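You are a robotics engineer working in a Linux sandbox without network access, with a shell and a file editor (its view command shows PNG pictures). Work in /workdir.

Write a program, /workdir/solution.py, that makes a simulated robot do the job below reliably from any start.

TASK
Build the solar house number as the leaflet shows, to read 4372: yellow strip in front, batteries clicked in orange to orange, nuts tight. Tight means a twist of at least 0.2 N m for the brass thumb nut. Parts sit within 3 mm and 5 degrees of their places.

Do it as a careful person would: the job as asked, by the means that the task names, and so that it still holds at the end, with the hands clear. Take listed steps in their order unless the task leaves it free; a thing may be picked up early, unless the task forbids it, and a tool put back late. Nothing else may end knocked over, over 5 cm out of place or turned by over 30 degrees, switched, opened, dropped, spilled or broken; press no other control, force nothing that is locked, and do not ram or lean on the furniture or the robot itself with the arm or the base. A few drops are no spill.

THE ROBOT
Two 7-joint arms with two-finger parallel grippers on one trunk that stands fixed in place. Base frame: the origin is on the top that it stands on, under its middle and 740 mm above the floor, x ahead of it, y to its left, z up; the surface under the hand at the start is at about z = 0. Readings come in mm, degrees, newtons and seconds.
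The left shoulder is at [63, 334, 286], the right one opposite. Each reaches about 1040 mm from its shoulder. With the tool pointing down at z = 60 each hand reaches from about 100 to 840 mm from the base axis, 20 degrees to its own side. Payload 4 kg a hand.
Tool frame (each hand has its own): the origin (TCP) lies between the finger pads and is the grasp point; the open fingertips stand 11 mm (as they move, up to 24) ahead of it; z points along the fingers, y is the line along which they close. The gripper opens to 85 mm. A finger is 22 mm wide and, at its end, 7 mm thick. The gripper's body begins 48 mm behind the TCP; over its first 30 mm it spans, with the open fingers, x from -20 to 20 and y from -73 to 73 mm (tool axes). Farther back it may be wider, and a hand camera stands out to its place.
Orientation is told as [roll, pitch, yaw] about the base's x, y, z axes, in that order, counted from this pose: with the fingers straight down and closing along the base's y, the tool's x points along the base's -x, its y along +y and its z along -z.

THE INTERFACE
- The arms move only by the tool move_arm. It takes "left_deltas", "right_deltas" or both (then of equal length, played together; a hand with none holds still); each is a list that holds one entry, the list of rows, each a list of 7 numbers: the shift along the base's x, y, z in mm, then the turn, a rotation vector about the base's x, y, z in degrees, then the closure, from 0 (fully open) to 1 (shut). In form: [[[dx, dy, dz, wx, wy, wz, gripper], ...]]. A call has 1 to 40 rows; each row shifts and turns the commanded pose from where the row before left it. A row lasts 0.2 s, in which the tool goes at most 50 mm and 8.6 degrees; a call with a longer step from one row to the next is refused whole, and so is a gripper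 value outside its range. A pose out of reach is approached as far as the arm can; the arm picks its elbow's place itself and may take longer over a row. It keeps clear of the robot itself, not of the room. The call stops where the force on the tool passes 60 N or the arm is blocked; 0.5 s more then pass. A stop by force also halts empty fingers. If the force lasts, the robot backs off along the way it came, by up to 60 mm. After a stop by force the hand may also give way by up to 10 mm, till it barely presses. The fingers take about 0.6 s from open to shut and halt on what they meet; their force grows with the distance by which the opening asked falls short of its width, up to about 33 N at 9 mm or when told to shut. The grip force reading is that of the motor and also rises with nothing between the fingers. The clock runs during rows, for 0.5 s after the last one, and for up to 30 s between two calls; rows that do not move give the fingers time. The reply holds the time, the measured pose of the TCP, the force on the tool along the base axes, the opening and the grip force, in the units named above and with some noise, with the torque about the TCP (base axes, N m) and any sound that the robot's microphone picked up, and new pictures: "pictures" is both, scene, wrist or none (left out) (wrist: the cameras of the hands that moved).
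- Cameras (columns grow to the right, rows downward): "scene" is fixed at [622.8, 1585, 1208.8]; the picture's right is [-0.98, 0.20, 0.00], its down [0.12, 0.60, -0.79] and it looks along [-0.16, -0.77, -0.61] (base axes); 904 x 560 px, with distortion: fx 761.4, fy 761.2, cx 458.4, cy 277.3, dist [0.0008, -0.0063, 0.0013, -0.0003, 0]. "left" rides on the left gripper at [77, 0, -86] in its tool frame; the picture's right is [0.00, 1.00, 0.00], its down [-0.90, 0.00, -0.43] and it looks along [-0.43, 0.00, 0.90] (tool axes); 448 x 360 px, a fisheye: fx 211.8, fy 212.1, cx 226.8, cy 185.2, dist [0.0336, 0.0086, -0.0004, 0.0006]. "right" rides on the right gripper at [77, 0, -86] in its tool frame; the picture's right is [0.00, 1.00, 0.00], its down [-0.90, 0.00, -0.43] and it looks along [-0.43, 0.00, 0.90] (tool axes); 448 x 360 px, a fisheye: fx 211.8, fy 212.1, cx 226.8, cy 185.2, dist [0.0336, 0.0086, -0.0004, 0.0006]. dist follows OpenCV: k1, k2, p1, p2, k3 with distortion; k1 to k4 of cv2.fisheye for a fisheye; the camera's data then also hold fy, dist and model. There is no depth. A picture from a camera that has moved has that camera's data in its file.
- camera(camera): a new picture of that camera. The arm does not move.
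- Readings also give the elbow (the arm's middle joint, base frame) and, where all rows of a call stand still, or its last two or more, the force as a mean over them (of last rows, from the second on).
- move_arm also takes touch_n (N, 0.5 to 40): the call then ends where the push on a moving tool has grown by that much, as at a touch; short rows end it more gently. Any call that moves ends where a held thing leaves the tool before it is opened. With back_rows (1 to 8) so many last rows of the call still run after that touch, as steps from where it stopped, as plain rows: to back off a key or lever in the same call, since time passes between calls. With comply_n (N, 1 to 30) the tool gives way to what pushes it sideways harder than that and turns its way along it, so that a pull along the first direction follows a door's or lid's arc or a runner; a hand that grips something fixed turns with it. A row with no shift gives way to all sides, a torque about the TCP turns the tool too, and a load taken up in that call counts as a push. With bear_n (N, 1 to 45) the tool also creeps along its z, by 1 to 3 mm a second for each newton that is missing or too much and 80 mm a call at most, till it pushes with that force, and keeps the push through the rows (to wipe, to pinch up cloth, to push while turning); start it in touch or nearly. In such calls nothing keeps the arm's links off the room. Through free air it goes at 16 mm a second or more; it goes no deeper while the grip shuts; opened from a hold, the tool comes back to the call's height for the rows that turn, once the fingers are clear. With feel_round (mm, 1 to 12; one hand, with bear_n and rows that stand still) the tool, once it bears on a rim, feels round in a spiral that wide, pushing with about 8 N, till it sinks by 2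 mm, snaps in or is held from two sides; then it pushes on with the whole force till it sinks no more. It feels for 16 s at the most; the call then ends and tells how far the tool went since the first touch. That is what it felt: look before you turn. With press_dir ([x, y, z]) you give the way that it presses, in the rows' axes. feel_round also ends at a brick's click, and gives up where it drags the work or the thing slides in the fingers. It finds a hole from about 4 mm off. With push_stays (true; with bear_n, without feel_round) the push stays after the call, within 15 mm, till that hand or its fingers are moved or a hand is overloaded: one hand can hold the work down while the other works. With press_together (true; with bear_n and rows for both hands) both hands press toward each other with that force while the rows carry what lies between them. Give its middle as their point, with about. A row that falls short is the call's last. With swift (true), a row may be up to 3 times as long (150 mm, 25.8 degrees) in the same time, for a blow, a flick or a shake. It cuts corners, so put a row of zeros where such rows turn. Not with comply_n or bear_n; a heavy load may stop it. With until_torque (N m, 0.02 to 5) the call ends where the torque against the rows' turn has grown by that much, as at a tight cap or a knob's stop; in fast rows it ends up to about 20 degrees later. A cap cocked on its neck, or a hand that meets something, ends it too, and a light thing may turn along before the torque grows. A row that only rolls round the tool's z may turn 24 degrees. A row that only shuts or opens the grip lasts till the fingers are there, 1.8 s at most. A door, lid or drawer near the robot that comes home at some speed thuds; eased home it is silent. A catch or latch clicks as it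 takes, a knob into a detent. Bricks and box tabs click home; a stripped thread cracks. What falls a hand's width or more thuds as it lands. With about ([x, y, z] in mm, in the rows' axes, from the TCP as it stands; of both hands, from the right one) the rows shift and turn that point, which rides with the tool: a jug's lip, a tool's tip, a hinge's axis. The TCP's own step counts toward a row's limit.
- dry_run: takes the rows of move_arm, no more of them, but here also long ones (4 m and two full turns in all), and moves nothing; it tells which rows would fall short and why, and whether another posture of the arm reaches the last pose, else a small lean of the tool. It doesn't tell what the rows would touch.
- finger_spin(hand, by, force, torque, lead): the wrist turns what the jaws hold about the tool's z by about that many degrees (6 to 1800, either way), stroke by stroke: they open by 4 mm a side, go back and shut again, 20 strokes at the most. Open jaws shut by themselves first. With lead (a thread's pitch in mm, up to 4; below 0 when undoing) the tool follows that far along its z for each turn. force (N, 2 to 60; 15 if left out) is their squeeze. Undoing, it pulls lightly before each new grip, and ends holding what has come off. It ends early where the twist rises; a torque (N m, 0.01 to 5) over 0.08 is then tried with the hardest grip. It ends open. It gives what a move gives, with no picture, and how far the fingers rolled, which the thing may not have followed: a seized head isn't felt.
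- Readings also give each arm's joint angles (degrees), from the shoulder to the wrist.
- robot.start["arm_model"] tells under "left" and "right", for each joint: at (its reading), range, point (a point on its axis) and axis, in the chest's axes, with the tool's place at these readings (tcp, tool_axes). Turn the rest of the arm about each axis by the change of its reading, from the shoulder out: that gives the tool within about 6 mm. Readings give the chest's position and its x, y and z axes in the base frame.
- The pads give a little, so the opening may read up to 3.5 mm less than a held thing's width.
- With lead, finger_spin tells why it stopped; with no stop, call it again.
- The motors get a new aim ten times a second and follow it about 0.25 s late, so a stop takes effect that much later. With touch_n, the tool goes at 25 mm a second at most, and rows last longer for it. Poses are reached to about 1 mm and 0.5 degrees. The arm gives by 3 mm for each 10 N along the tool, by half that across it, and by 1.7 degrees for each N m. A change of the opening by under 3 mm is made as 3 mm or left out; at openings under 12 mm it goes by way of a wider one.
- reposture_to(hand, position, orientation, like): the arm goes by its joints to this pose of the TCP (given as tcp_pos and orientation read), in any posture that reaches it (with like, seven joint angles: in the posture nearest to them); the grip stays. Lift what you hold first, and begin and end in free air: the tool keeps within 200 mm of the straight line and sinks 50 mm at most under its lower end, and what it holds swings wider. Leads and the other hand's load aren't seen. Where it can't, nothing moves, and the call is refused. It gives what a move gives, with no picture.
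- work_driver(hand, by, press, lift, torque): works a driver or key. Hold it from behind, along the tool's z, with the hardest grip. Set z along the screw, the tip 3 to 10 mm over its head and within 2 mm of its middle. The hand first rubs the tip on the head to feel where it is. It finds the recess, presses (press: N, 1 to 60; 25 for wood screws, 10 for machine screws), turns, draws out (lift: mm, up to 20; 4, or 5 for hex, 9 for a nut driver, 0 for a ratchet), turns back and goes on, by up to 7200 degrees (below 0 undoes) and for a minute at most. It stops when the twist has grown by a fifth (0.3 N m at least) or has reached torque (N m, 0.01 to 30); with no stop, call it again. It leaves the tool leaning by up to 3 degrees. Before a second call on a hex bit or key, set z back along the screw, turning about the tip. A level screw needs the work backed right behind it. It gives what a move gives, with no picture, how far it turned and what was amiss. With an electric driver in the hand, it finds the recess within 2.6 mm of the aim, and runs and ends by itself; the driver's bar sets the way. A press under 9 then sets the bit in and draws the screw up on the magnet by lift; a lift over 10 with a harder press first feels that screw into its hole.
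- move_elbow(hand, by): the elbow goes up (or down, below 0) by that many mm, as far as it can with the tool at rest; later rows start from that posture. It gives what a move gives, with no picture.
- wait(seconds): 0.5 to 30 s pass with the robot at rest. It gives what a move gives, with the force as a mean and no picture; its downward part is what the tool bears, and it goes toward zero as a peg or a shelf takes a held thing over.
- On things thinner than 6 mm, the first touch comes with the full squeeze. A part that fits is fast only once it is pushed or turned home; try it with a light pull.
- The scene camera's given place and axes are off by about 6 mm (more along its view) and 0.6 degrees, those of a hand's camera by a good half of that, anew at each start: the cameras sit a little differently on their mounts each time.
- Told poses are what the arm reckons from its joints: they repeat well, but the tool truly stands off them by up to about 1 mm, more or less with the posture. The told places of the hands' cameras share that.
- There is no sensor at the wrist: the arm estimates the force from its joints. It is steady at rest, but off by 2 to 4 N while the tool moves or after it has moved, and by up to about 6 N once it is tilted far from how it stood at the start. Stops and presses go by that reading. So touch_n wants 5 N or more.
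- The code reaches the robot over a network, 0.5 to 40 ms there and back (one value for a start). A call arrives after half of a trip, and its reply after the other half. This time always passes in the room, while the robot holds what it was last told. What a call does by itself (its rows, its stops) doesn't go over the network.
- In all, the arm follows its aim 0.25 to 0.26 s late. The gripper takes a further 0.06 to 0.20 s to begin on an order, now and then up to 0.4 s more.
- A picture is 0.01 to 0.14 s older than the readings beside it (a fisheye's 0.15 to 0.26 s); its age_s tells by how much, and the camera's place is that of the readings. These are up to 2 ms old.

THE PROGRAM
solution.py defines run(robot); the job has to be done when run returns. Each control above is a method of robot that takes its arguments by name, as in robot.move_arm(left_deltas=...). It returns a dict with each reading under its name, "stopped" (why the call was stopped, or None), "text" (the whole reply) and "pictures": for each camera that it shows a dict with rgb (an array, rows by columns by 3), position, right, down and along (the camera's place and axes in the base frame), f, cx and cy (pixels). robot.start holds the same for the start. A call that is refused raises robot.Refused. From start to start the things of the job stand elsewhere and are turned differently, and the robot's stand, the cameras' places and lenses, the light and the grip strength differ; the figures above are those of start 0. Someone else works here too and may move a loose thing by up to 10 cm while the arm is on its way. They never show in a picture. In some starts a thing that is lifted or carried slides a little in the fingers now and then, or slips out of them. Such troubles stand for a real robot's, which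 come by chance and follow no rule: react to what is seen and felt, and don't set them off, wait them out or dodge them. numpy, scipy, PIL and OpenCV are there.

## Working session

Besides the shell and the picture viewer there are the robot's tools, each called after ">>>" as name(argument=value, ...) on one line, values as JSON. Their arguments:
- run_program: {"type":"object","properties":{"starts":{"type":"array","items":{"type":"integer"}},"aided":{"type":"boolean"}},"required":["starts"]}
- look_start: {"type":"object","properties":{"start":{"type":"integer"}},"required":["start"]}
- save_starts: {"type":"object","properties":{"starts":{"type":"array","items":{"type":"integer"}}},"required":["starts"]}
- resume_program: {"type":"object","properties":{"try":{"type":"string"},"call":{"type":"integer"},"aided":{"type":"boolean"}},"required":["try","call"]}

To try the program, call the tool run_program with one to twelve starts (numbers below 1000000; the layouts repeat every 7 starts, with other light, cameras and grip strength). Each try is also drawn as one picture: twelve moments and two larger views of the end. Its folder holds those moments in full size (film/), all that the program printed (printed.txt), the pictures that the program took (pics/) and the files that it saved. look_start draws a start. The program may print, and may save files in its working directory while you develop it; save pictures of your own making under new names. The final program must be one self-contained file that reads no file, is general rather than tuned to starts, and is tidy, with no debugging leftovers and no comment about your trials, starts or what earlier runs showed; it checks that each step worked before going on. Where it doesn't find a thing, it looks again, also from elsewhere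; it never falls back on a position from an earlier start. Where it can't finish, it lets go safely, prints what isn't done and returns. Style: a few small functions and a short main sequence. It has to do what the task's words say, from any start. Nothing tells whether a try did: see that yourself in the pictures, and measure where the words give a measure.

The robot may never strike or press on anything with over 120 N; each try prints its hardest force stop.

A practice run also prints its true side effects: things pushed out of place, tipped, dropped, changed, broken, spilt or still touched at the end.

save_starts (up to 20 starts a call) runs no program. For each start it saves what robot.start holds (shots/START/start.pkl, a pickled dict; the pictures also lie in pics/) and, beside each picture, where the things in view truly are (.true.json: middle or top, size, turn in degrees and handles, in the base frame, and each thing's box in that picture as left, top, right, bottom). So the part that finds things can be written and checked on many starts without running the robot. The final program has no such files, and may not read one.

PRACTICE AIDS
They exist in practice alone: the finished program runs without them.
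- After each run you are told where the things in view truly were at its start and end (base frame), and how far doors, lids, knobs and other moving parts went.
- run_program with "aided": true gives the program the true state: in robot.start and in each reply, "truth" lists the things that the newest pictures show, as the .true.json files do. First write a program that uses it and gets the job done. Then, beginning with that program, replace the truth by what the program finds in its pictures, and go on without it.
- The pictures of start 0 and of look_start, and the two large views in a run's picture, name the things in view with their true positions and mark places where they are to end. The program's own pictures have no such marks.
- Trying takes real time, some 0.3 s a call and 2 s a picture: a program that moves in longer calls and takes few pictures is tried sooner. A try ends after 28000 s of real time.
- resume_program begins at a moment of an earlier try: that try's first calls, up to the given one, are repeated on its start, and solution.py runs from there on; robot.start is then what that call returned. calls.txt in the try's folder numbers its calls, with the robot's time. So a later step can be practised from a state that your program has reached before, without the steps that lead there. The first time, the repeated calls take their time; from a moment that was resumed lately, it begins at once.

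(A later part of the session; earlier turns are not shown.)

```bash
cd /workdir; cat src/d_vision.py
```

```text
# ---------------------------------------------------------------- measuring in pictures

SIDE_SHADE = np.array([0.78, 0.72, 0.63])
TINTS = {  # ranges of green against purple, red against blue, and log brightness
    WOOD: ((0.01, 0.065), (0.11, 0.28), (-0.55, 9)), BLACK: ((-0.3, 0.1), (-1, 0.3), (-9, -0.75)),
    GREY: ((-0.05, 0.05), (-0.08, 0.07), (-0.75, -0.1)), WHITE: ((-0.05, 0.05), (-0.08, 0.1), (0.05, 9)),
    BLUE: ((-1, 0.03), (-1, 0.01), (-9, 9)), GREEN: ((0.2, 2), (-1, 0.2), (-9, 9)),
    ORANGE: ((-1, -0.01), (0.15, 1), (-9, 9)), YELLOW: ((0.06, 0.3), (0.11, 1), (-9, 9)),
    BRASS: ((0.07, 0.4), (0.11, 1), (-9, 9))}


def likeness(image, colour):
    """From 0 to 1, how much each pixel looks like a thing of this colour."""
    red, green, blue = np.moveaxis(image + 8, -1, 0)
    total = red + green + blue
    features = np.stack([(2 * green - red - blue) / total, (red - blue) / total, np.log(total / 500)], -1)
    low, high = np.transpose(TINTS[colour])
    return np.float32(np.clip(0.5 + np.minimum(features - low, high - features) / [0.03, 0.05, 0.25], 0, 1).prod(-1))


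def finger_solids(width):
    """The pads, whose outlines are used, and the links and body that only hide things."""
    tip, inner = fingertip(width) - 1.2, width / 2 - 0.45
    solids = [box((-22, 22), (-48, 48), (-140, -48), None)]
    for side in (-1, 1):
        links = (([(inner + 5, tip - 4), (inner + 14, tip - 4), (inner + 19, tip - 38), (inner + 5, tip - 38)], 9),
                 ([(inner - 2, tip - 34), (inner + 34, tip - 38), (76, -90), (0, -80)], 22))
        solids += [prism(*[[(x, side * y, z) for y, z in ring] for x in (-half, half)], None) for ring, half in links]
        solids.append(box((-9.55, 9.55), (side * inner, side * (inner + 7.9)), (tip - 37.5, tip), BLACK))
    return solids


class View:
    """A hand camera's picture, balanced so that the table has the colour WOOD."""

    def __init__(self, picture, arm):
        self.arm, self.tool, self.fingers = arm, arm.pose, Shape(finger_solids(arm.width))
        self.focal, self.centre = np.array([picture["f"], picture["fy"]]), np.array([picture["cx"], picture["cy"]])
        self.angles = np.linspace(0, np.pi, 3000)
        self.radii = self.angles * np.polyval([*picture["dist"][::-1], 1], np.minimum(self.angles, 1.5) ** 2)
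        image = np.float32(picture["rgb"])
        red, green, blue = image[:240:3, ::3].reshape(-1, 3).T + 1
        wooden = (red > 70) & (np.abs(green / red - 0.84) < 0.13) & (np.abs(blue / red - 0.58) < 0.2)
        table = np.median([red[wooden], green[wooden], blue[wooden]], axis=1) if wooden.sum() > 300 else WOOD
        self.image = image * np.float32(np.divide(WOOD, table))
        self.likeness = functools.cache(functools.partial(likeness, self.image))
        self.clear = np.ones(image.shape[:2], np.float32)
        self.hide([arm, arm.load] if arm.load else [arm])

    @property
    def camera(self):
        return self.tool @ self.arm.camera.local

    def pixels(self, points):
        local = place(inverse(self.camera), points)
        angle = np.arctan2(np.linalg.norm(local[..., :2], axis=-1), local[..., 2])
        return self.centre + self.focal * unit(local[..., :2]) * np.interp(angle, self.angles, self.radii)[..., None]

    def rays(self, pixels):
        flat = (pixels - self.centre) / self.focal
        angle = np.interp(np.linalg.norm(flat, axis=-1, keepdims=True), self.radii, self.angles)
        return np.concatenate([unit(flat) * np.sin(angle), np.cos(angle)], -1) @ self.camera[:3, :3].T

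    def shows(self, pixels):
        size = np.array(self.image.shape[1::-1])
        inside = ((pixels > 3) & (pixels < size - 4)).all(-1)
        return inside & (np.linalg.norm(pixels - self.centre, axis=-1) < size[0] / 2)

    def colours(self, pixels, image=None):
        grid = np.float32(pixels)
        return cv2.remap(self.image if image is None else image, grid[..., 0], grid[..., 1], cv2.INTER_LINEAR)

    def body(self, part):
        """Shape and pose of a part; an arm stands for its fingers as they were in this picture."""
        if part is self.arm:
            return self.fingers, self.tool
        return part.kind.shape, self.tool @ part.local if part.carrier is self.arm else part.pose

    def hide(self, parts):
        """Leave what these parts cover out of searches."""
        rows, columns = self.clear.shape
        pixels = np.stack(np.mgrid[1.5:columns:4, 1.5:rows:4], -1).reshape(-1, 2)
        clear = self.shows(pixels) & (self.render(pixels, parts)[1][:, 0] < 0)
        self.clear *= cv2.resize(np.float32(clear).reshape(columns // 4, -1).T, (columns, rows)) > 0.9

    def render(self, pixels, parts):
        """The colour expected at each pixel, and the part and face that give it."""
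        rays, origin = self.rays(pixels), self.camera[:3, 3]
        depth, colour = np.full(len(rays), np.inf), np.tile(np.float64(WOOD), (len(rays), 1))
        hits = np.full((len(rays), 2), -1)
        for index, (shape, where) in enumerate(map(self.body, parts)):
            reach, face = shape.cast(place(inverse(where), origin), rays @ where[:3, :3])
            nearer = reach < depth
            light = np.clip(shape.normals[face[nearer]] @ where[2, :3], 0, 1)[:, None]
            colour[nearer] = shape.colours[face[nearer]] * (SIDE_SHADE + light * (1 - SIDE_SHADE))
            depth[nearer], hits[nearer, 0], hits[nearer, 1] = reach[nearer], index, face[nearer]
        return colour, hits


def edge_samples(view, part, others):
    """Points on the part's edges that should show clearly, with their pixels, normals and colour steps."""
    shape, where = view.body(part)
    edges = shape.front_edges(place(inverse(where), view.camera[:3, 3]))
    ends = shape.corners[edges[:, :2]]
    lengths = np.linalg.norm(np.diff(view.pixels(place(where, ends)), axis=1)[:, 0], axis=1)
    counts = np.clip(2.2 * np.sqrt(lengths) - 2, 1, 40).astype(int)
    shares = np.concatenate([np.zeros(0)] + [(np.arange(count) + 0.5) / count for count in counts])[:, None]
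    edges, ends = np.repeat(edges, counts, 0), np.repeat(ends, counts, 0)
    points = ends[:, 0] + shares * (ends[:, 1] - ends[:, 0])
    pixels = view.pixels(place(where, points))
    normals = unit(view.pixels(place(where, points + 0.01 * unit(ends[:, 1] - ends[:, 0]))) - pixels)[:, ::-1] * [1, -1]
    probes = pixels[:, None] + np.array([-0.1, 0.1, -1.4, 1.4, -3, 3])[:, None] * normals[:, None]
    parts = [part] + [other for other in [view.arm, *others] if other is not part]
    colours, hits = view.render(probes.reshape(-1, 2), parts)
    colours, hits = colours.reshape(-1, 6, 3), hits.reshape(-1, 6, 2)[:, :2]
    step = colours[:, 0] - colours[:, 1]
    contrast, clutter = np.linalg.norm(step, axis=1), np.linalg.norm(colours[:, 2:4] - colours[:, :2], axis=2).max(1)
    own = ((hits[..., :1] == 0) & (hits[..., 1:] == edges[:, None, 2:])).any((1, 2))
    if part.kind is TILE:  # the rack may hide a tile's foot; its faint sides tell how it leans
        own &= place(where, points)[:, 2] > 0.7 * place(where, TILE.middle)[2] - 5
    least = 35 if part.kind is TILE and part.fallen else 40
    keep = own & view.shows(pixels) & (contrast > least) & (clutter < contrast / 2) & ~np.isnan(colours).any((1, 2))
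    return points[keep], pixels[keep], normals[keep], step[keep]


def match_edges(view, part, others, reach):
    """Where the part's edges are found within reach pixels: points, pixels, normals and weights (0: not found)."""
    points, pixels, normals, steps = edge_samples(view, part, others)
    if not len(points):
        return points, pixels, normals, np.zeros(0)
    offsets = np.arange(-reach - 1, reach + 1.01, 0.25)
    lines = pixels[:, None] + offsets[:, None] * normals[:, None]
    profiles = sum(view.colours(lines + aside * normals[:, None, ::-1] * [1, -1]) for aside in (-1, 0, 1)) / 3
    hues = unit(steps - 0.8 * steps.mean(1, keepdims=True))
    changes = profiles[:, :-6] - profiles[:, 6:]
    glossy = (part.kind is NUT) & (np.linalg.norm(steps, axis=1, keepdims=True) < 110)  # glare can reverse these steps
    slopes = np.where(glossy, np.linalg.norm(changes, axis=2), np.einsum("nsc,nc->ns", changes, hues))
    before, peak, after, offsets = slopes[:, :-2], slopes[:, 1:-1], slopes[:, 2:], offsets[4:-4]
    merit = np.where((peak >= before) & (peak > after), peak * np.exp(-0.5 * (offsets / (reach + 1)) ** 2), 0)
    best = np.arange(len(points)), merit.argmax(1)
    before, peak, after = before[best], peak[best], after[best]
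    found = (merit[best] > 0) & (peak > np.maximum(8, 0.12 * (steps * hues).sum(1)))
    offset = offsets[best[1]] + found * 0.125 * (after - before) / np.maximum(2 * peak - before - after, 1e-6)
    return points, pixels + offset[:, None] * normals, normals, found * np.minimum(peak / 40, 1)


def edge_errors(matches):
    """The distances in pixels between the modelled edges and the found ones, and their weights."""
    errors = [((view.pixels(place(view.body(part)[1], points)) - pixels) * normals).sum(1)
              for view, part, (points, pixels, normals, _) in matches]
    return np.concatenate(errors), np.concatenate([match[2][3] for match in matches])


def fit(pairs, freedom, others, reaches=(6, 3, 2)):
    """Adjust poses until the edges of each (view, part) pair lie on those in the picture.

    freedom gives for each part or camera how far it may be off (mm and degrees, in its carrier's axes).
    Returns how well each part then agrees.
    """
    starts, spread = [item.local for item in freedom], np.concatenate(list(freedom.values()), dtype=float)
    free, state = np.flatnonzero(spread), np.zeros(len(spread))

    def errors_at(values):
        for item, start, step in zip(freedom, starts, (values * spread).reshape(-1, 6)):
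            item.local = advance(start, step)
        return edge_errors(matches)

    for reach in reaches:
        matches = [(view, part, match_edges(view, part, others, reach)) for view, part in pairs]
        errors, weights = errors_at(state)
        slopes = np.transpose([errors_at(state + 1e-3 * axis)[0] - errors for axis in np.eye(len(state))[free]]) / 1e-3
        change = np.zeros(len(free))
        for scale in (reach, reach / 2, reach / 4, reach / 4):
            trust = weights / (1 + ((errors + slopes @ change) / scale) ** 2) / (0.2 * reach + 0.2) ** 2
            change = -np.linalg.solve(slopes.T * trust @ slopes + np.eye(len(free)), slopes.T * trust @ errors + state[free])
        state[free] += change
        errors_at(state)
    return {part: agreement([match for match in matches if match[1] is part], 0.65 * reach) for _, part in pairs}


def agreement(matches, tolerance):
    """The share of a part's edges that lie on the picture's, in the direction where it is least; nan if hidden."""
    errors, weights = edge_errors(matches)
    if len(errors) < 8:
        return np.nan
    moved = [[(view, part, (points + 0.1 * axis, *rest)) for view, part, (points, *rest) in matches] for axis in (X, Y, Z)]
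    sway = unit(np.transpose([edge_errors(shifted)[0] - errors for shifted in moved]))[:, :2] ** 2
    return min(((weights > 0) & (np.abs(errors) < tolerance)) @ sway / (sway.sum(0) + sway.max(0) + 1e-9))


# ---------------------------------------------------------------- finding things

def seen(views, points, colour):
    """For a grid of points, from 1 (this colour) to -1 (wood), with near views counting most; 0 where none shows it."""
    total = weight = 0
    for view in views:
        pixels = view.pixels(points)
        share = view.colours(pixels, view.clear) * (300 / np.linalg.norm(points - view.camera[:3, 3], axis=-1)) ** 4
        total = total + share * view.colours(pixels, view.likeness(colour) - view.likeness(WOOD))
        weight = weight + share
    return np.float32(total / (weight + 0.005))


def table_grid(centre, radius, step):
    offsets = np.arange(-radius, radius + step, step)
    return np.stack(np.meshgrid(centre[0] + offsets, centre[1] + offsets, [0], indexing="ij"), -1)[:, :, 0]


def marks(kind, rest, margin):
    """Points on a resting part that have a colour (weight above 0) and points around it that lack it (below 0)."""
    corners = place(rest, kind.shape.corners)
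    inner, outer = [], []
    for low, high in zip(corners.min(0)[:2], corners.max(0)):
        count = round(0.75 * np.sqrt(high - low))
        middles = low + (np.arange(count) + 0.5) / count * (high - low)
        inner.append(np.r_[middles[0], middles, middles[-1]])
        outer.append(np.r_[low - margin, middles, high + margin])
    inner, outer = [np.stack(np.meshgrid(*axes, [500]), -1).reshape(-1, 3) for axes in (inner, outer)]
    depth, face = kind.shape.cast(place(inverse(rest), inner), -rest[2, :3])
    colours = [tuple(colour) for colour in kind.shape.colours[face]]
    usable = np.isfinite(depth) & [colour in TINTS for colour in colours]
    inside, around = usable & (inner == outer).all(1), usable & (inner != outer).any(1)
    weights = inside / inside.sum() - around / around.sum()
    return [(*outer[i, :2], round((500 - depth[i]) / 3) * 3, colours[i], weights[i]) for i in np.flatnonzero(usable)]


def likely_poses(kind, rest, views, centre, radius, least):
    """Scores and poses within the radius at which the views show the part's colours, the likeliest first."""
    size = np.ptp(place(rest, kind.shape.corners), axis=0)[:2]
    step = round(np.clip(size.min() / 8, 3, 10))
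    border = int(np.linalg.norm(size) / 2 / step) + 4
    points, template = table_grid(centre, radius + border * step, step), marks(kind, rest, 1.3 * step + 2)
    layers = {(z, colour): seen(views, points + z * Z, colour) for z, colour in {m[2:4] for m in template}}
    count = len(points) - 2 * border
    best, best_yaw = np.zeros((2, count, count), np.float32)
    for yaw in np.arange(0, 360, np.degrees(2 * step / size.max())):
        score = np.zeros_like(best)
        cells = np.rint(place(turn(z=yaw), [mark[:3] for mark in template]) / step).astype(int) + border
        for (row, column, _), (_, _, z, colour, weight) in zip(cells, template):
            score += np.float32(weight) * layers[z, colour][row:row + count, column:column + count]
        best_yaw[score > best], best = yaw, np.maximum(best, score)
    for _ in range(kind.count + 3):
        row, column = np.unravel_index(best.argmax(), best.shape)
        if best[row, column] > least:
            yield best[row, column], shift(*points[row + border, column + border]) @ turn(z=best_yaw[row, column]) @ rest
        cv2.circle(best, (int(column), int(row)), int(size.max() / 2 / step) + 1, 0, -1)


def resemblance(kind, where, views):
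    """How well the coloured pieces of a part in this pose show their colours."""
    return np.sum([seen(views, place(where, [[middle]]), colour) for middle, colour in kind.shape.pieces if colour in TINTS])


def back_edge(views, frame):
    """The pose of the table's edge behind the frame: x along it, y away from the table."""
    points = table_grid(frame[:3, 3], 900, 10)
    wooden, depths, options = -seen(views, points, WHITE), np.arange(250, 900, 5), []
    for yaw in range(-45, 46):
        strips = np.histogram(place(inverse(frame @ turn(z=yaw)), points)[..., 1], depths, weights=wooden)[0]
        beyond = strips[::-1].cumsum()[::-1]
        options.append((beyond.min(), yaw, depths[beyond.argmin()]))
    _, yaw, depth = min(options)
    return frame @ turn(z=yaw) @ shift(y=depth)


def digit_fits(tile, views, parts):
    """How well each digit matches the ink on the tile's front face."""
    xs, zs = np.meshgrid(np.arange(-22, 23, 2), np.arange(14, 77, 2))
    points = place(tile.pose, np.stack([xs, np.full(xs.shape, -4), zs], -1))
    ink, weight = np.zeros((2, *xs.shape))
    for view in views:
        sight = place(inverse(tile.pose), view.camera[:3, 3]) - [0, 0, 45]
        pixels = view.pixels(points)
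        shown = view.shows(pixels) & (view.render(pixels.reshape(-1, 2), [tile, view.arm, *parts])[1][:, 0] == 0).reshape(xs.shape)
        if -unit(sight)[1] > 0.25 and shown.mean() > 0.5:
            share, red = shown * (sight[1] / (sight @ sight)) ** 4, view.colours(pixels)[..., 0]
            ink, weight = ink - share * red / red[shown].mean(), weight + share
    fits = dict.fromkeys(DIGITS, 0)
    for digit, stroke in DIGITS.items() if (weight > 0).mean() > 0.7 else ():
        drawn = cv2.polylines(np.zeros((90, 60), np.float32), [np.add(stroke, (30, 0))], False, 1, 8)
        fits[digit] = np.corrcoef(cv2.blur(drawn, (7, 7))[zs, xs + 30][weight > 0], ink[weight > 0] / weight[weight > 0])[0, 1]
    return fits


def read_digit(tile, views, parts):
    """If the tile's digit is plain to read, note it and turn the tile's pose so that it is in front and upright."""
    start, readings = tile.local, []
    for flip in (turn(), turn(z=180), turn(x=180), turn(y=180)):
        tile.local = start @ shift(*TILE.middle) @ flip @ shift(*-TILE.middle)
        readings += [(fits + 0.05 * tile.local[2, 2], digit, tile.local) for digit, fits in digit_fits(tile, views, parts).items()]
    second, first = sorted(readings, key=lambda reading: reading[0])[-2:]
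    tile.digit, tile.local = first[1:] if first[0] > max(0.7, second[0] + 0.08) else (None, start)
```

```bash
cd /workdir; cat src/e_robot.py src/f_look.py
```

```text
# ---------------------------------------------------------------- moving

OPEN, MARGIN, SWITCH_COST = 85, 12, 30
CARRY_HEIGHT, ABOVE_PARTS, ABOVE_LEAFLET = 170, 130, 270


class Setback(Exception):
    """Something went wrong that another attempt may put right."""


class Missing(Exception):
    """The job cannot go on."""


class Arm:
    """One arm with its latest readings, its camera and what it holds."""

    def __init__(self, robot, hand):
        self.robot, self.hand, self.closure, self.load, self.kind = robot, hand, 0.0, None, None
        self.chain = Chain(robot.start["arm_model"][hand], robot.start["chest position"])
        self.read(robot.start)
        picture = robot.start["pictures"][hand]
        axes = Rotation.from_matrix(np.transpose([picture["right"], picture["down"], picture["along"]])).as_matrix()
        self.camera = Part(None, inverse(self.pose) @ pose(picture["position"], axes), self)
        self.parked = self.joints

    def read(self, reply):
        def reading(name):
            return np.array(reply[f"{self.hand}_{name}"])

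        rotation = Rotation.from_euler("xyz", reading("orientation"), degrees=True).as_matrix()
        self.reply, self.pose = reply, pose(reading("tcp_pos"), rotation) @ TOOL_DOWN
        self.joints, self.width, self.force = reading("joint angles"), reading("grip_width"), reading("ft_force")
        if self.load and self.width < 4:
            raise Setback(f"the {self.load.kind.name} slipped out of the fingers")

    def play(self, steps, **options):
        rows = [[*map(float, step), self.closure] for step in steps]
        self.read(self.robot.move_arm(**{f"{self.hand}_deltas": [rows]}, **options))

    def move(self, target, pace=35, **options):
        """Go straight to the target; tells whether the call ended early."""
        step = step_between(self.pose, target)
        count = min(int(max(np.linalg.norm(step[:3]) / pace, np.linalg.norm(step[3:]) / 6)) + 1, 40)
        self.play([step / count] * count, **options)
        return bool(self.reply["stopped"])

    def reach(self, target, within=3):
        """Go straight to the target through free air, and correct what the arm falls short."""
        for _ in range(3):
            if self.move(target) or np.linalg.norm(step_between(self.pose, target) / [within, within, 3, 3, 3, 0.7 * within]) < 1:
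                break
        if self.reply["stopped"] or gap(self.pose, target)[0] > 5:
            raise Setback("the arm was held up")

    def touch_down(self, target, force, pace=10):
        """Go down toward the target till the hand presses with this force; returns how far above it that is."""
        for _ in range(3):
            before = self.pose[2, 3]
            if not self.move(shift(z=-6 - 1.2 * force) @ target, pace, touch_n=force):
                raise Setback("nothing was there to touch")
            if min(before - self.pose[2, 3], self.pose[2, 3] - target[2, 3]) < 1.5:
                break
        return self.pose[2, 3] - target[2, 3]

    def aim_jaws(self, width):
        """Set the opening for the next move."""
        self.closure = float(np.clip(1 - width / OPEN, 0, 1))

    def grip(self, width):
        self.aim_jaws(width)
        self.play(np.zeros((1, 6)))

    def swing(self, goal):
        """Go to a posture by the joints."""
        for posture in np.linspace(self.joints, goal, int(np.abs(goal - self.joints).max() / 60) + 2)[1:]:
            tool = self.chain.frames([posture])[2][0] @ TOOL_DOWN
            orientation = Rotation.from_matrix(tool[:3, :3]).as_euler("xyz", degrees=True)
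            try:
                self.read(self.robot.reposture_to(hand=self.hand, position=tool[:3, 3].tolist(),
                                                  orientation=orientation.tolist(), like=posture.tolist()))
            except self.robot.Refused:
                for tool in self.chain.frames(np.linspace(self.joints, posture, 5)[1:])[2]:
                    self.reach(tool)
            if self.reply["stopped"]:
                raise Setback("the arm was held up")

    def look(self):
        self.play(np.zeros((1, 6)), pictures="wrist")
        return View(self.reply["pictures"][self.hand], self)

    def balls(self):
        """Balls in the tool frame that fill the hand and what it holds."""
        return np.concatenate([hand_balls(self.width), *([load_balls(self.load)] if self.load else [])])


def load_balls(part):
    low, high = part.kind.shape.bounds
    counts = np.ceil((high - low) / 26).astype(int)
    cell = (high - low) / counts
    centres = place(part.local, low + (np.indices(counts).reshape(3, -1).T + 0.5) * cell)
    return np.c_[centres, np.full(len(centres), np.linalg.norm(cell) / 2)]


def ball_gaps(centres, radii, other_centres, other_radii):
    """How far each ball is from the nearest of the other balls."""
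    distances = np.linalg.norm(centres[..., None, :] - other_centres[..., None, :, :], axis=-1)
    return (distances - other_radii).min(-1) - radii


class Bench:
    """The two arms and what is known of the things around them. One arm works while the other is parked."""

    def __init__(self, robot):
        self.arms = [Arm(robot, hand) for hand in HANDS]
        self.parts, self.floor, self.active = [Part(STAND, shift())], ABOVE_LEAFLET, self.arms[0]
        self.frame, self.lost, self.bare, self.failed, self.random = None, {}, [], [], np.random.default_rng(0)

    def other(self, arm):
        return self.arms[arm is self.arms[0]]

    def room(self, arm, postures, balls, floor, taken=None, beside=None):
        """The least free distance around the arm in each posture.

        The fingers may touch the part to be taken; the other arm is parked or in the posture beside.
        """
        other = self.other(arm)
        centres, radii = arm.chain.balls(postures, balls)
        neighbour = other.chain.balls([other.parked if beside is None else beside], hand_balls(OPEN))
        gaps = [ball_gaps(centres, radii, *neighbour) - 10, centres[:, ELBOW:, 2] - radii[ELBOW:] - floor,
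                ball_gaps(centres[:, HAND:], radii[HAND:], centres[:, :ELBOW], radii[:ELBOW]) - 5]
        for part in self.parts:
            if part is not arm.load:
                some = slice(ELBOW // 2, FINGERS if part is taken else None)
                gaps.append(part.kind.shape.distance(place(inverse(part.pose), centres[:, some])) - radii[some])
        return np.concatenate(gaps, 1).min(1)

    def approach(self, arm, targets, balls, width=OPEN, taken=None):
        """Cost and posture at the first target from which straight moves lead safely through the rest; inf if none."""
        if all(map(arm.chain.spans, targets)):
            postures, swivel = arm.chain.postures(targets[0])
            clear = self.room(arm, postures, balls, self.floor) > MARGIN / 2
            ways, through = arm.chain.follow(postures[clear], targets if clear.any() else [])
            costs = swivel[clear] + arm.chain.awkwardness(ways).max(1) + 0.1 * np.abs(ways[:, 0] - arm.joints).max(1)
            for index in [index for index in costs.argsort() if through[index]][:6]:
                if self.room(arm, ways[index], hand_balls(width), 0, taken).min() > 0.5:
                    return costs[index], ways[index, 0]
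        return np.inf, None

    def route(self, arm, goal, clearance):
        """The quickest way to the goal through a random web of postures that keeps this clearance; empty if none."""
        def room(postures):
            return self.room(arm, postures, arm.balls(), self.floor, beside=self.other(arm).joints)

        def passable(start, end):
            postures = np.linspace(start, end, int(np.abs(end - start).max() / 2.5) + 2)
            away = np.abs(postures[:, None] - nodes[:2]).max(2)
            return (room(postures) > np.minimum((room(nodes[:2]) - 4 + clearance / 20 * away).min(1), clearance)).all()

        nodes = arm.joints + self.random.choice([0, 0.25, 0.5, 0.75, 1], (500, 1)) * (goal - arm.joints)
        nodes += self.random.normal(size=(500, 7)) * [30, 25, 15, 25, 15, 20, 20] * self.random.uniform(0.1, 1.5, (500, 1))
        nodes = np.r_[[arm.joints, goal], nodes[arm.chain.allows(nodes) & (room(nodes) > clearance)][:120]]
        lengths, checked = np.linalg.norm((nodes[:, None] - nodes) * [1, 1, 1, 1, 1, 1, 0.5], axis=2) + 15, set()
        for _ in range(400):
            path, before = [1], dijkstra(lengths, indices=0, return_predecessors=True)[1]
            while path[0] > 0:
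                path.insert(0, before[path[0]])
            if path[0] < 0:
                break
            for a, b in set(zip(path, path[1:])) - checked:
                checked.add((a, b))
                lengths[a, b] = lengths[b, a] = lengths[a, b] * passable(nodes[a], nodes[b])
            if lengths[path[:-1], path[1:]].all():
                return nodes[path[1:]]
        return []

    def travel(self, arm, goal):
        if np.ptp(arm.chain.balls([arm.joints, goal], arm.balls())[0], axis=0).max() > 10:
            way = next(filter(len, (self.route(arm, goal, clearance) for clearance in (30, 20, 12, 6))), None)
            if way is None:
                raise Setback("no free way for the arm")
            for posture in way:
                arm.swing(posture)

    def bring(self, arm, goal):
        """Park the other arm and take this one to the posture."""
        self.active, other = arm, self.other(arm)
        self.travel(other, other.parked)
        self.travel(arm, goal)

    def look_at(self, point, towards, distance=320):
        """A view of the point from about this direction, or None if no hand gets there."""
        arms = [self.active] if self.active.load else self.arms
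        for lean in (0, 18):
            options = []
            for arm, spin, roll in itertools.product(arms, range(0, 360, 90) if lean else [0], range(0, 360, 45)):
                camera = shift(*point) @ facing(towards) @ turn(z=spin) @ turn(x=lean) @ turn(z=roll) @ shift(z=-distance)
                cost, posture = self.approach(arm, [camera @ shift(*-arm.camera.local[:3, 3])], arm.balls())
                options.append((cost + SWITCH_COST * (arm is not self.active), arm, posture))
            cost, arm, posture = min(options, key=lambda option: option[0])
            if cost < np.inf:
                self.bring(arm, posture)
                return arm.look()
        return None


def facing(direction, across=(0.1, 1, 0)):
    """The turn of a tool that comes from this direction and closes about along across."""
    along = -unit(np.asarray(direction, float))
    ahead = unit(np.cross(across, along))
    return pose(rotation=np.c_[ahead, np.cross(along, ahead), along])


# ---------------------------------------------------------------- keeping track of things

def parts_of(bench, kind):
    return [part for part in bench.parts if part.kind is kind]


def loose(bench, kind):
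    return [part for part in parts_of(bench, kind) if part.carrier is None]


def forget(bench, part):
    bench.parts.remove(part)
    bench.lost[part.kind] = part.middle


def on_table(kind, spread):
    """The freedom of a part that rests somewhere within this many mm."""
    return spread, spread, 0, 0, 0, 0 if kind is NUT else spread * 150 / np.ptp(kind.shape.bounds[:, 0])


def measure(part, views, freedom, others, reaches):
    """Fit a guessed part to the views and turn it the way its colours show; returns how well it agrees."""
    for _ in range(2):
        share = fit([(view, part) for view in views], {part: freedom}, others, reaches)[part]
        turned = part.pose @ turn(z=180)
        if part.kind is LEAFLET or resemblance(part.kind, turned, views) < resemblance(part.kind, part.pose, views) + 0.1:
            break
        part.local = turned
    return np.nan_to_num(share)


def resting_parts(kind, rests, views, centre, radius, others, rough=False):
    """The resting parts of this kind whose colours and edges the views show within the radius, the plainest first."""
    parts = [Part(kind, guess) for rest in rests for _, guess in likely_poses(kind, rest, views, centre, radius, 0.5 if rough else 1.25)]
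    shares = {part: measure(part, views, on_table(kind, 8), others, (12, 8, 5) if rough else (6, 4, 2)) for part in parts}
    return [part for part in sorted(parts, key=shares.get, reverse=True) if shares[part] > 0.5]


def fallen_parts(kind, views, centre, radius, others):
    """The parts of this kind that the views show lying in any way within the radius, with how well they agree."""
    guesses = [found for rest in [*kind.rests, *kind.falls] for found in likely_poses(kind, rest, views, centre, radius, 0.5)]
    spins, freedom = (range(0, 360, 60), (6, 6, 1.5, 2, 2, 25)) if kind is NUT else ([0], (8, 8, 6, 8, 8, 12))
    shares = {}
    for (_, guess), spin in itertools.product(sorted(guesses, key=lambda found: -found[0])[:18], spins):
        if spin and abs(guess[2, 2]) > 0.99:
            continue
        part = Part(kind, advance(guess, np.r_[np.zeros(5), spin]))
        part.fallen = True
        share = measure(part, views, freedom, others, (8, 6, 4, 3, 2, 1.3))
        part.fallen = False
        if share > 0.5 and -4 < kind.lowest(part.pose) < 28:
            shares[part] = share
            if part.tilt < (2 if kind in (RAIL, HOOD) else 7):
                part.local = shift(*part.middle) @ turn(z=heading(part.pose)) @ shift(*-kind.middle)
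                measure(part, views, on_table(kind, 4), others, (4, 2))
    return shares


def spot(bench, kind, views, centre, radius, rough=False, fallen=False):
    """Bring up to date which loose parts of this kind lie within the radius; returns the new ones."""
    for part in loose(bench, kind):
        if np.abs(part.pose[:2, 3] - centre[:2]).max() < radius:
            if fit([(view, part) for view in views], {part: on_table(kind, 3)}, bench.parts)[part] < 0.5:
                forget(bench, part)
    for view in views:
        view.hide(bench.parts)
    known, shares = len(bench.parts), dict.fromkeys(resting_parts(kind, kind.rests, views, centre, radius, bench.parts, rough), 0.6)
    shares |= fallen_parts(kind, views, centre, radius, bench.parts) if fallen else {}
    for part in sorted(shares, key=shares.get, reverse=True):
        if len(parts_of(bench, kind)) < kind.count and not any(map(part.overlaps, parts_of(bench, kind))):
            bench.parts.append(part)
    for part in loose(bench, kind):
        if kind is TILE and not part.digit:
            read_digit(part, views, bench.parts)
    return bench.parts[known:]


def calibrate(bench, views):
    """Measure how the cameras sit on the hands, from the finger pads and the long parts."""
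    parts = [part for kind in (FRAME, RAIL, HOOD) for part in loose(bench, kind)]
    freedom = {part: on_table(part.kind, 5) for part in parts} | {arm.camera: (4, 4, 6, 0.6, 0.6, 0.6) for arm in bench.arms}
    fit([(view, part) for view in views for part in parts + [view.arm]], freedom, bench.parts, (8, 5, 3, 2))


def look_round(bench, arm):
    """Views in four directions from above where the hand stands."""
    start = arm.joints
    for angle in np.arange(0, 360, 90) * -np.sign(start[6]):
        bench.travel(arm, start + np.r_[np.zeros(6), angle])
        yield arm.look()


def choose_parking(arm, wall):
    """Pick the posture farthest round and out to the arm's own side that keeps off the wall."""
    side = np.sign(arm.chain.shoulder[1])
    for angle, radius in [(angle, 200) for angle in range(-40, 111, 10)] + [(110, 290), (110, 380)]:
        tool = shift(*arm.chain.shoulder[:2], 430) @ turn(z=side * angle + 180) @ shift(x=-radius) @ TOOL_DOWN
        postures, swivel = arm.chain.postures(tool)
        costs = swivel + arm.chain.awkwardness(postures)
        centres, radii = arm.chain.balls(postures[[costs.argmin()]], hand_balls(OPEN))
        if (wall.kind.shape.distance(place(inverse(wall.pose), centres)) - radii).min() < 4 * MARGIN:
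            return
        arm.parked = postures[costs.argmin()]


def survey(bench):
    """Find the frame, the things to keep clear of and as much of the kit as shows."""
    for arm in bench.arms:
        arm.reach(shift(z=max(0, 360 - arm.pose[2, 3])) @ arm.pose)
    views = [view for arm in bench.arms for view in look_round(bench, arm)]
    for y in (0, 150, -150, None):
        for arm in bench.arms:
            arm.parked = arm.joints
        spot(bench, FRAME, views, (300, 0), 650, rough=True)
        if loose(bench, FRAME):
            bench.frame = loose(bench, FRAME)[0]
            calibrate(bench, views)
            if spot(bench, LEAFLET, views, place(bench.frame.pose, (0, 250, 0)), 250, rough=True):
                break
        if y is None:
            raise Setback("the frame and the leaflet were not found")
        if bench.look_at((300, y, 0), Z, 460):
            views += look_round(bench, bench.active)
    for kind in (HOOD, RAIL, TILE, BATTERY, NUT):
        spot(bench, kind, views, bench.frame.pose[:3, 3], 700)
        if kind is RAIL:
            calibrate(bench, views)
    wall = Part(WALL, back_edge(views, bench.frame.pose) @ shift(y=-15))
    bench.parts.append(wall)
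    bench.floor = ABOVE_PARTS
    for arm in bench.arms:
        choose_parking(arm, wall)


def search_points(bench, start):
    """Points on the table, beginning under the start."""
    points = place(bench.frame.pose, [(x, y, 0) for x in range(-500, 501, 250) for y in (-330, -110, 110)])
    return np.r_[[start * [1, 1, 0]], points[np.linalg.norm(points - start, axis=1).argsort()]]


def inspect(bench, kind, point):
    """Look at a point from four sides for parts of this kind, however they lie; returns the new ones."""
    sides = [(bench.frame.pose @ turn(z=angle))[:3, 0] for angle in (-90, 0, 90, 180)]
    views = [bench.look_at(point, Z + 0.7 * side) or bench.look_at(point, Z + 0.3 * side) for side in sides]
    views = [view for view in views if view]
    return spot(bench, kind, views, point, 200, fallen=True) if views else []


def find(bench, kind, digit):
    """The loose parts of this kind and digit, else tiles that lie on their digit; searches the table for them."""
    unread = [part.middle for part in loose(bench, kind) if not part.digit] + [bench.frame.middle]
    for point in search_points(bench, bench.lost.get(kind, unread[0])):
        parts = loose(bench, kind)
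        wanted = [part for part in parts if part.digit == digit] or [part for part in parts if not part.digit and part.tilt > 20]
        if wanted and kind not in bench.lost:
            return wanted
        for part in inspect(bench, kind, point):
            if np.linalg.norm((part.middle - point)[:2]) > 70 and not part.digit:
                forget(bench, part)
                inspect(bench, kind, part.middle * [1, 1, 0])
        bench.lost.pop(kind, None)
    raise Missing(f"no loose {kind.name} was found")


def track_loose(bench, arm, part, spread):
    """Measure a loose part anew; if it is gone, all parts of its kind are looked for again."""
    if not fit([(arm.look(), part)], {part: on_table(part.kind, spread)}, bench.parts, (5, 3, 2))[part] > 0.5:
        for other in [other for other in loose(bench, part.kind) if other is not part] + [part]:
            forget(bench, other)
        raise Setback(f"the {part.kind.name} is no longer where it was")


def stack(bench):
    """The frame and the long parts that are on it, from the bottom up."""
    return [bench.frame] + [part for kind in (RAIL, HOOD) for part in parts_of(bench, kind) if part.carrier is bench.frame]


def track_frame(bench, view, spread):
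    """Measure the frame anew, and search for it if it has been moved."""
    parts, before = stack(bench), [part.local for part in stack(bench)]
    freedom = {part: (0.4, 0.4, 0.2, 0, 0, 0.15) for part in parts} | {bench.frame: on_table(FRAME, spread)}
    if not fit([(view, part) for part in parts], freedom, bench.parts, (5, 3, 2))[parts[-1]] < 0.45:
        return
    for part, local in zip(parts, before):
        part.local = local
    top = parts[-1]
    for point in search_points(bench, bench.frame.middle)[:6]:
        view = bench.look_at(point, Z, 420)
        if view:
            others = [part for part in bench.parts if part.carrier is None and part is not bench.frame]
            view.hide(others)
            for found in resting_parts(top.kind, [shift(z=top.pose[2, 3])], [view], point, 200, others):
                options = [found.pose @ turn(z=angle) @ inverse(top.pose) @ bench.frame.pose for angle in (0, 180)]
                bench.frame.local = min(options, key=lambda option: gap(option, bench.frame.pose)[1])
                raise Setback("the frame has been moved")
    raise Missing("the frame was not found again")


def track_load(bench, view):
    """Measure how the held part sits in the fingers, and search for its pose if it has sunk or pivoted."""
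    load = view.arm.load
    start, large = load.local, load.kind not in (BATTERY, NUT)

    def attempt(guess, freedom, reaches):
        load.local = guess
        shares = fit([(view, load)], {load: np.add(freedom, [0, 0, 0, 0.4 * large, 0, 0.4 * large])}, bench.parts, reaches)
        return np.nan_to_num(shares[load]), load.local

    share, best = attempt(start, (0.3, 0.3, 0.2, 0, 0.3, 0), (3, 2))
    if share < 0.6 + 0.15 * large:
        guesses = [shift(*-fall * view.tool[2, :3]) @ shift(z=20) @ turn(y=tilt) @ shift(z=-20) @ start
                   for fall in (0, 5, 10, 15) for tilt in (0, -8, 8, -16, 16, -26, 26)]
        slid = max([attempt(guess, (0.4 + large, 0.3, 2, 0, 4, 0), (9, 5, 3, 2)) for guess in guesses], key=lambda found: found[0])
        share, best = slid if slid[0] > max(share + 0.2, 0.55) else (share, best)
    load.local = best if share > 0.35 else start
    if share <= 0.35:
        raise Setback(f"the {load.kind.name} sits badly in the fingers")
```

```bash
cd /workdir; cat src/g_job.py
```

```text
# ---------------------------------------------------------------- handling parts

LEANS = (0, -10, 10, -20, 20, -32, 32, -45, 45)
OFFSETS = ((0, 0), (1.3, 0), (-1.3, 0), (0, 1.6), (0, -1.6), (2.6, 0), (-2.6, 0))
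ROOM_TO_LET_GO, STROKE, TIGHT = 10, 200, 0.32


def opening(width):
    """How far the jaws open to go down round a part this wide."""
    return min(width + 18, 70)


def grips(part):
    """Ways to pinch the part from above, the plainest first: cost, tool pose in the part's frame and width."""
    options = []
    for (point, across, width, bite), side, lean in itertools.product(part.kind.pinches, (1, -1), LEANS):
        point, across = place(part.pose, point), side * part.pose[:3, :3] @ across
        sine, cosine = np.sin(np.radians(lean)), np.cos(np.radians(lean))
        if part.kind is NUT:  # the pads stay centred on its rim
            aside, depth = 0, min(bite, (point[2] - NUT.lowest(part.pose) - 1.3 - PAD * abs(sine)) / cosine)
        else:  # the pads' lowest corner comes to the pinch
            aside, depth = PAD * sine, (bite - PAD * abs(sine) * (1 - abs(sine))) / cosine
        if abs(across[2]) < 0.72 and depth > -0.5:
            tool = shift(*point) @ facing(Z - across[2] * across, across) @ turn(y=lean) @ shift(aside, 0, depth - fingertip(width))
            cost = 3 * abs(lean) + 60 * abs(across[2]) + 2 * np.linalg.norm((point - part.middle)[:2]) + width / 2
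            options.append((cost, inverse(part.pose) @ tool, width))
    return sorted(options, key=lambda option: option[0])


def misgiving(bench, tool):
    """A cost for grips like those that have failed."""
    return sum(50 * (tool[:3, 1] @ failed[:3, 1]) ** 20 + 50 * (gap(tool, failed)[1] < 5)
               for failed in bench.failed if gap(tool, failed)[0] < 30)


def drawn_back(tool, distance):
    """The tool pose drawn up by this distance in the plane between the pads."""
    return shift(*distance * unit(Z - tool[2, 1] * tool[:3, 1])) @ tool


def raised(kind, where):
    """The part's pose when lifted straight up to be carried."""
    return shift(z=max(CARRY_HEIGHT - kind.lowest(where), 0)) @ where


def way_down(bench, arm, kind, grip, width, goal, screwed=False):
    """Cost, posture above the goal and the goal as the part is turned there, for setting down a part in this grip."""
    balls, options = np.r_[hand_balls(width), load_balls(Part(kind, inverse(grip)))], [(np.inf, None, goal)]
    angles, asides = range(0, 360, 45) if kind is NUT else [0], (-105, 105) if kind in (RAIL, HOOD) else [0]
    for angle, aside in itertools.product(angles, asides):
        turned = goal @ turn(z=angle)
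        way = [raised(kind, turned) @ shift(y=aside), raised(kind, turned), turned]
        way += [turned @ turn(z=-share * STROKE) for share in (0.5, 1) if screwed]
        lean = 180 - slant(turned @ grip)
        if lean < (8 if screwed else 72):
            cost, posture = bench.approach(arm, [where @ grip for where in way], balls, width + ROOM_TO_LET_GO)
            options.append((cost + lean ** 2 / 20, posture, turned))
    return min(options, key=lambda option: option[0])


def choose_grip(bench, part, goals, screwed=False):
    """The easiest arm and grip for taking the part to one of the goals: arm, grip, width, posture, goal; or None."""
    best, least = None, np.inf
    for (cost, grip, width), arm in itertools.product(grips(part), bench.arms):
        tool = part.pose @ grip
        cost += SWITCH_COST * (arm is not bench.active) + misgiving(bench, tool)
        if cost < least - 15 and not (screwed and grip[2, 2] > -0.99):
            way = [raised(part.kind, part.pose) @ grip, drawn_back(tool, 45), tool]
            taking, posture = bench.approach(arm, way, hand_balls(opening(width)), opening(width), part)
            for goal in goals if cost + taking < least else ():
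                total = cost + taking + way_down(bench, arm, part.kind, grip, width, goal, screwed)[0]
                if total < least:
                    best, least = (arm, grip, width, posture, goal), total
                    break
    return best


def take(bench, part, grip, width):
    """Go down round the part, shut the fingers on it and lift it."""
    arm = bench.active
    arm.move(part.pose @ grip, touch_n=12)
    error = inverse(arm.pose) @ part.pose @ grip
    if np.linalg.norm(error[:3, 3]) > 2.5:
        raise Setback(f"the fingers did not get down round the {part.kind.name}")
    arm.grip(0)
    if abs(arm.width - width) > 3:
        forget(bench, part)
        raise Setback(f"the fingers missed the {part.kind.name}")
    bench.failed = [tool for tool in bench.failed if gap(tool, arm.pose)[1] > 5]
    part.local, part.carrier, arm.load = shift(error[0, 3], 0, error[2, 3]) @ inverse(grip), arm, part
    rise(arm)


def pick(bench, part, arm, grip, width, posture):
    bench.failed.append(part.pose @ grip)
    arm.grip(opening(width))
    bench.bring(arm, posture)
    track_loose(bench, arm, part, 4)
    arm.reach(drawn_back(part.pose @ grip, 45))
    track_loose(bench, arm, part, 2)
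    bench.bare.append(Part(part.kind, part.pose))
    take(bench, part, grip, width)


def rise(arm):
    """Go up clear of the parts; jaws that are tilted sideways first draw back along their pads."""
    def lowest():
        return arm.load.kind.lowest(arm.load.pose) if arm.load else arm.pose[2, 3] - 25

    if abs(arm.pose[2, 1]) > 0.1 and lowest() < 80:
        arm.reach(drawn_back(arm.pose, 35))
    if lowest() < CARRY_HEIGHT - 5:
        arm.reach(shift(z=CARRY_HEIGHT - lowest()) @ arm.pose)


def let_go(arm, carrier, where):
    part, arm.load = arm.load, None
    part.carrier, part.grip, part.local = carrier, inverse(part.local), where
    arm.grip(arm.width + ROOM_TO_LET_GO)


def carry(bench, goals, screwed=False):
    """Take the held part to above the first goal at which it can be set down; returns that as it is turned there."""
    arm = bench.active
    for goal in goals:
        cost, posture, turned = way_down(bench, arm, arm.load.kind, inverse(arm.load.local), float(arm.width), goal, screwed)
        if cost < np.inf:
            bench.bring(arm, posture)
            return turned
    raise Setback(f"the {arm.load.kind.name} cannot be set down in this grip")


def holding(arm, where):
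    """The tool pose that puts the held part there."""
    return where @ inverse(arm.load.local)


def on_the_spot(part, tilt):
    """Poses at various headings in which the part, tilted this much about its x, rests where it is now."""
    turns = [turn(z=yaw) @ turn(x=tilt) @ shift(*-part.kind.middle) for yaw in range(0, 360, 45)]
    return [shift(*part.middle[:2], max(part.kind.lowest(part.pose), 0) - part.kind.lowest(where)) @ where for where in turns]


def spare_places(bench, part):
    """Upright poses for the part: where it has fallen, and places that its like, the rail or the hood have left bare."""
    places = on_the_spot(part, 0) if part.tilt > 45 and part.kind.lowest(part.pose) < 4 else []
    for bare in [bare for bare in bench.bare if bare.tilt < 1]:
        if bare.kind is part.kind:
            places += [bare.pose, bare.pose @ turn(z=180)]
        elif bare.kind in (RAIL, HOOD) and part.kind in (BATTERY, NUT):
            places += [bare.pose @ shift(x) @ part.kind.rests[-1] for x in (0, -70, 70, -130, 130)]
    return [where for where in places if all(
        other.kind.shape.distance(place(inverse(other.pose) @ where, part.kind.shape.corners)).min() > 12
        for other in bench.parts if other is not part)]


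def put_down(bench, goals):
    arm = bench.active
    goal = carry(bench, [shift(z=slack) @ goal for goal in goals for slack in (0, 4, 10)])
    with contextlib.suppress(Setback):
        track_load(bench, arm.look())
    arm.reach(holding(arm, shift(z=25) @ goal), 0.5)
    height = arm.touch_down(holding(arm, goal), 8, 3)
    let_go(arm, None, shift(z=height) @ goal)
    rise(arm)


def restage(bench, part, goal):
    """Stand the part where it can be taken to the goal; one that is upside down is first laid on its back."""
    places = [where for where in spare_places(bench, part)
              if choose_grip(bench, Part(part.kind, where), [goal], part.kind is NUT)]
    plan = choose_grip(bench, part, places)
    if not plan and part.tilt > 100:
        plan = choose_grip(bench, part, [shift(z=10) @ where for where in on_the_spot(part, -90)])
    if not plan:
        raise Missing(f"the {part.kind.name} is out of reach")
    fallen = part.tilt > 1
    pick(bench, part, *plan[:4])
    put_down(bench, [plan[4]])
    if fallen:
        forget(bench, part)


def fetch(bench, step):
    """Get a part for this step into a hand, putting it down on the way if it needs another grip."""
    goal = step.goal(bench)
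    for _ in range(6):
        parts = sorted(find(bench, step.kind, step.digit), key=lambda part: gap(part.pose, goal)[0] + 10 * part.tilt)
        for part in parts:
            if part.kind is HOOD and gap(part.pose, goal)[1] > 90:
                part.local = part.local @ turn(z=180)
            plan = part.digit == step.digit and choose_grip(bench, part, [goal], step.kind is NUT)
            if plan:
                return pick(bench, part, *plan[:4])
        restage(bench, parts[0], goal)
    raise Missing(f"the {step.kind.name} cannot be brought into a good grip")


# ---------------------------------------------------------------- the steps of the leaflet

def line_up(bench, step, entry):
    """Hold the part just over where it enters, entry mm above its seat, at one small offset after another.

    Yields the tool pose at which the part would be seated.
    """
    arm = bench.active
    turned = inverse(step.goal(bench)) @ carry(bench, [step.goal(bench)], step.kind is NUT)
    view = arm.look()
    track_load(bench, view)
    track_frame(bench, view, 4)
    arm.reach(holding(arm, raised(step.kind, step.goal(bench) @ turned)))
    for offset in OFFSETS:
        arm.reach(holding(arm, shift(z=entry + 14) @ step.goal(bench) @ turned))
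        view = arm.look()
        track_load(bench, view)
        if step.kind not in (RAIL, HOOD):
            track_frame(bench, view, 1.5)
        target = holding(arm, step.goal(bench) @ shift(*offset) @ turned)
        arm.reach(shift(z=entry + 4) @ target, 0.4)
        yield target
        arm.reach(shift(z=entry + 6 + target[2, 3] - arm.pose[2, 3]) @ arm.pose)
    raise Setback(f"the {step.kind.name} does not go in")


def circle(arm):
    """Press lightly and go round in small circles, so that what rests on a rim finds its way in."""
    shares = np.linspace(0, 1, 37)
    path = 2.4 * np.sin(np.pi * shares) * np.exp(6j * np.pi * shares)
    arm.play([[step.real, step.imag, 0, 0, 0, 0] for step in np.diff(path)], bear_n=7, press_dir=[0, 0, -1])


def slot_in(bench, step):
    """Tiles slide down between the posts, the rail and the hood over the studs."""
    arm, entry = bench.active, {TILE: 66, RAIL: 23, HOOD: 13}[step.kind]
    for target in line_up(bench, step, entry):
        height = arm.touch_down(target, 10)
        if height > entry / 6 + 1 and step.kind is not TILE:
            circle(arm)
            height = arm.touch_down(shift(z=target[2, 3] - arm.pose[2, 3]) @ arm.pose, 10)
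        if height <= entry / 6 + 1:
            return let_go(arm, step.base(bench), step.seat)


def lay_battery(bench, step):
    """Lay a battery on the clips between its contacts."""
    for target in line_up(bench, step, 12):
        if bench.active.touch_down(target, 9, 2) < 8.5:
            return let_go(bench.active, step.base(bench), step.seat)


def press_on(arm, point, force):
    """Press on a part with shut fingertips; returns how far above the point its top then is."""
    arm.reach(shift(z=25) @ arm.pose)
    arm.grip(0)
    lowest = np.clip(-20 * arm.pose[2, 0], -1, 1) * PAD, 0, fingertip(0)
    on_top = shift(*point - place(arm.pose, lowest)) @ arm.pose
    arm.reach(shift(z=14) @ on_top)
    height = arm.touch_down(on_top, force, 3)
    arm.reach(shift(z=25) @ on_top)
    return height


def click_in(bench, battery):
    """Press a battery home; if it won't go, take it out again."""
    arm, width = bench.active, BATTERY.pinches[0][2]
    height = press_on(arm, place(battery.pose, (0, 0, 6.9)), 38)
    rise(arm)
    if resemblance(BATTERY, shift(z=max(height, 0)) @ battery.pose, [arm.look()]) < 0.6:
        forget(bench, battery)
        raise Setback("the battery fell out of its bay")
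    if height > 2:
        arm.grip(width + ROOM_TO_LET_GO)
        take(bench, battery, shift(z=height - 2) @ battery.grip, width)
        raise Setback("the battery did not click in")


def start_nut(bench, step):
    """Feel a nut onto its stud and give it a first turn."""
    arm, target = bench.active, next(line_up(bench, step, 6))
    arm.move(shift(z=4) @ target, 1, touch_n=6)
    arm.play(np.zeros((3, 6)), bear_n=10, feel_round=3, press_dir=[0, 0, -1])
    rows, centre = np.tile([0, 0, 0, 0, 0, -STROKE / 10], (10, 1)), arm.load.pose[:3, 3] - arm.pose[:3, 3]
    arm.play(rows, bear_n=8, press_dir=[0, 0, -1], about=centre.tolist())
    seat = shift(*arm.load.pose[:2, 3], step.goal(bench)[2, 3]) @ turn(z=heading(target @ arm.load.local))
    let_go(arm, step.base(bench), inverse(step.base(bench).pose) @ seat)


def tighten(bench, nut):
    """Run a nut down and tighten it; if it doesn't get tight on its seat, take it off again."""
    arm, width = bench.active, NUT.pinches[0][2]
    grip = shift(*place(nut.pose, (0, 0, 9.5 + fingertip(width)))) @ facing(Z, (nut.pose @ nut.grip)[:3, 1])

    def spin(**options):
        arm.aim_jaws(width + ROOM_TO_LET_GO)
        arm.reach(shift(z=max(arm.pose[2, 3] - grip[2, 3], 0)) @ grip @ turn(z=STROKE / 2))
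        arm.reach(grip)
        arm.read(arm.robot.finger_spin(hand=arm.hand, **options))
        if arm.width < width - 3:
            forget(bench, nut)
            raise Setback("the nut fell off its stud")
        return str(arm.reply["stopped"])

    tight = any("torque asked for" in spin(by=720, torque=TIGHT, lead=1) for _ in range(4))
    if tight and press_on(arm, place(nut.pose, (0, 0, 16)), 8) < 2.5:
        return
    for _ in range(2):
        spin(by=-1800, torque=2 * TIGHT, lead=-1)
        if arm.width < width + 3:
            nut.local, nut.carrier, arm.load = inverse(arm.pose) @ shift(z=6) @ nut.pose, arm, nut
            arm.grip(0)
            raise Setback("the nut does not get tight")
    raise Missing("the nut is stuck")


class Step:
    """One part to be fitted: what it is, on which part it is seated and where, how it is put there and made fast."""

    def __init__(self, name, kind, base_kind, seat, put=slot_in, fasten=None, digit=None):
        self.name, self.kind, self.base_kind, self.seat = name, kind, base_kind, seat
        self.put, self.fasten, self.digit = put, fasten, digit

    def base(self, bench):
        return parts_of(bench, self.base_kind)[0]

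    def goal(self, bench):
        return self.base(bench).pose @ self.seat


STEPS = [*[Step(f"tile {digit}", TILE, FRAME, shift(x, 0, 14), digit=digit) for x, digit in zip(SLOTS, "4372")],
         Step("rail", RAIL, FRAME, shift(z=106)),
         *[Step(f"battery {n}", BATTERY, RAIL, shift(x, 0, 18), lay_battery, click_in) for n, x in enumerate(BAYS, 1)],
         Step("hood", HOOD, FRAME, shift(z=117)),
         *[Step(f"nut {n}", NUT, FRAME, shift(x, 0, 123), start_nut, tighten) for n, x in enumerate(STUDS, 1)]]


def recover(bench, put_back):
    """After a setback, come up clear of the parts and, if asked, put the held one back where it was taken."""
    arm, part = bench.active, bench.active.load
    if part and arm.width < 4:
        forget(bench, part)
        arm.load = None
    if not arm.load:
        arm.grip(arm.width + ROOM_TO_LET_GO)
    rise(arm)
    if arm.load and put_back:
        put_down(bench, [bench.bare[-1].pose, *spare_places(bench, part)])
        bench.failed.append(part.pose @ part.grip)
        forget(bench, part)


def carry_out(bench, step):
    part = None
    for attempt in range(12):
        try:
            if attempt:
                recover(bench, put_back=attempt % 3 == 0 or bench.active.load is not part)
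            if part not in bench.parts or part.carrier is not step.base(bench):
                if not bench.active.load:
                    fetch(bench, step)
                part = bench.active.load
                step.put(bench, step)
            if step.fasten:
                step.fasten(bench, part)
            return rise(bench.active)
        except Setback as setback:
            reason = setback
    raise Missing(reason)


def run(robot):
    bench, remaining = Bench(robot), list(STEPS)
    try:
        survey(bench)
        while remaining:
            carry_out(bench, remaining[0])
            remaining.pop(0)
    except (Setback, Missing) as reason:
        print(f"Not done: {', '.join(step.name for step in remaining)} ({reason})")
    with contextlib.suppress(Setback):
        recover(bench, put_back=True)
        bench.travel(bench.active, bench.active.parked)
```

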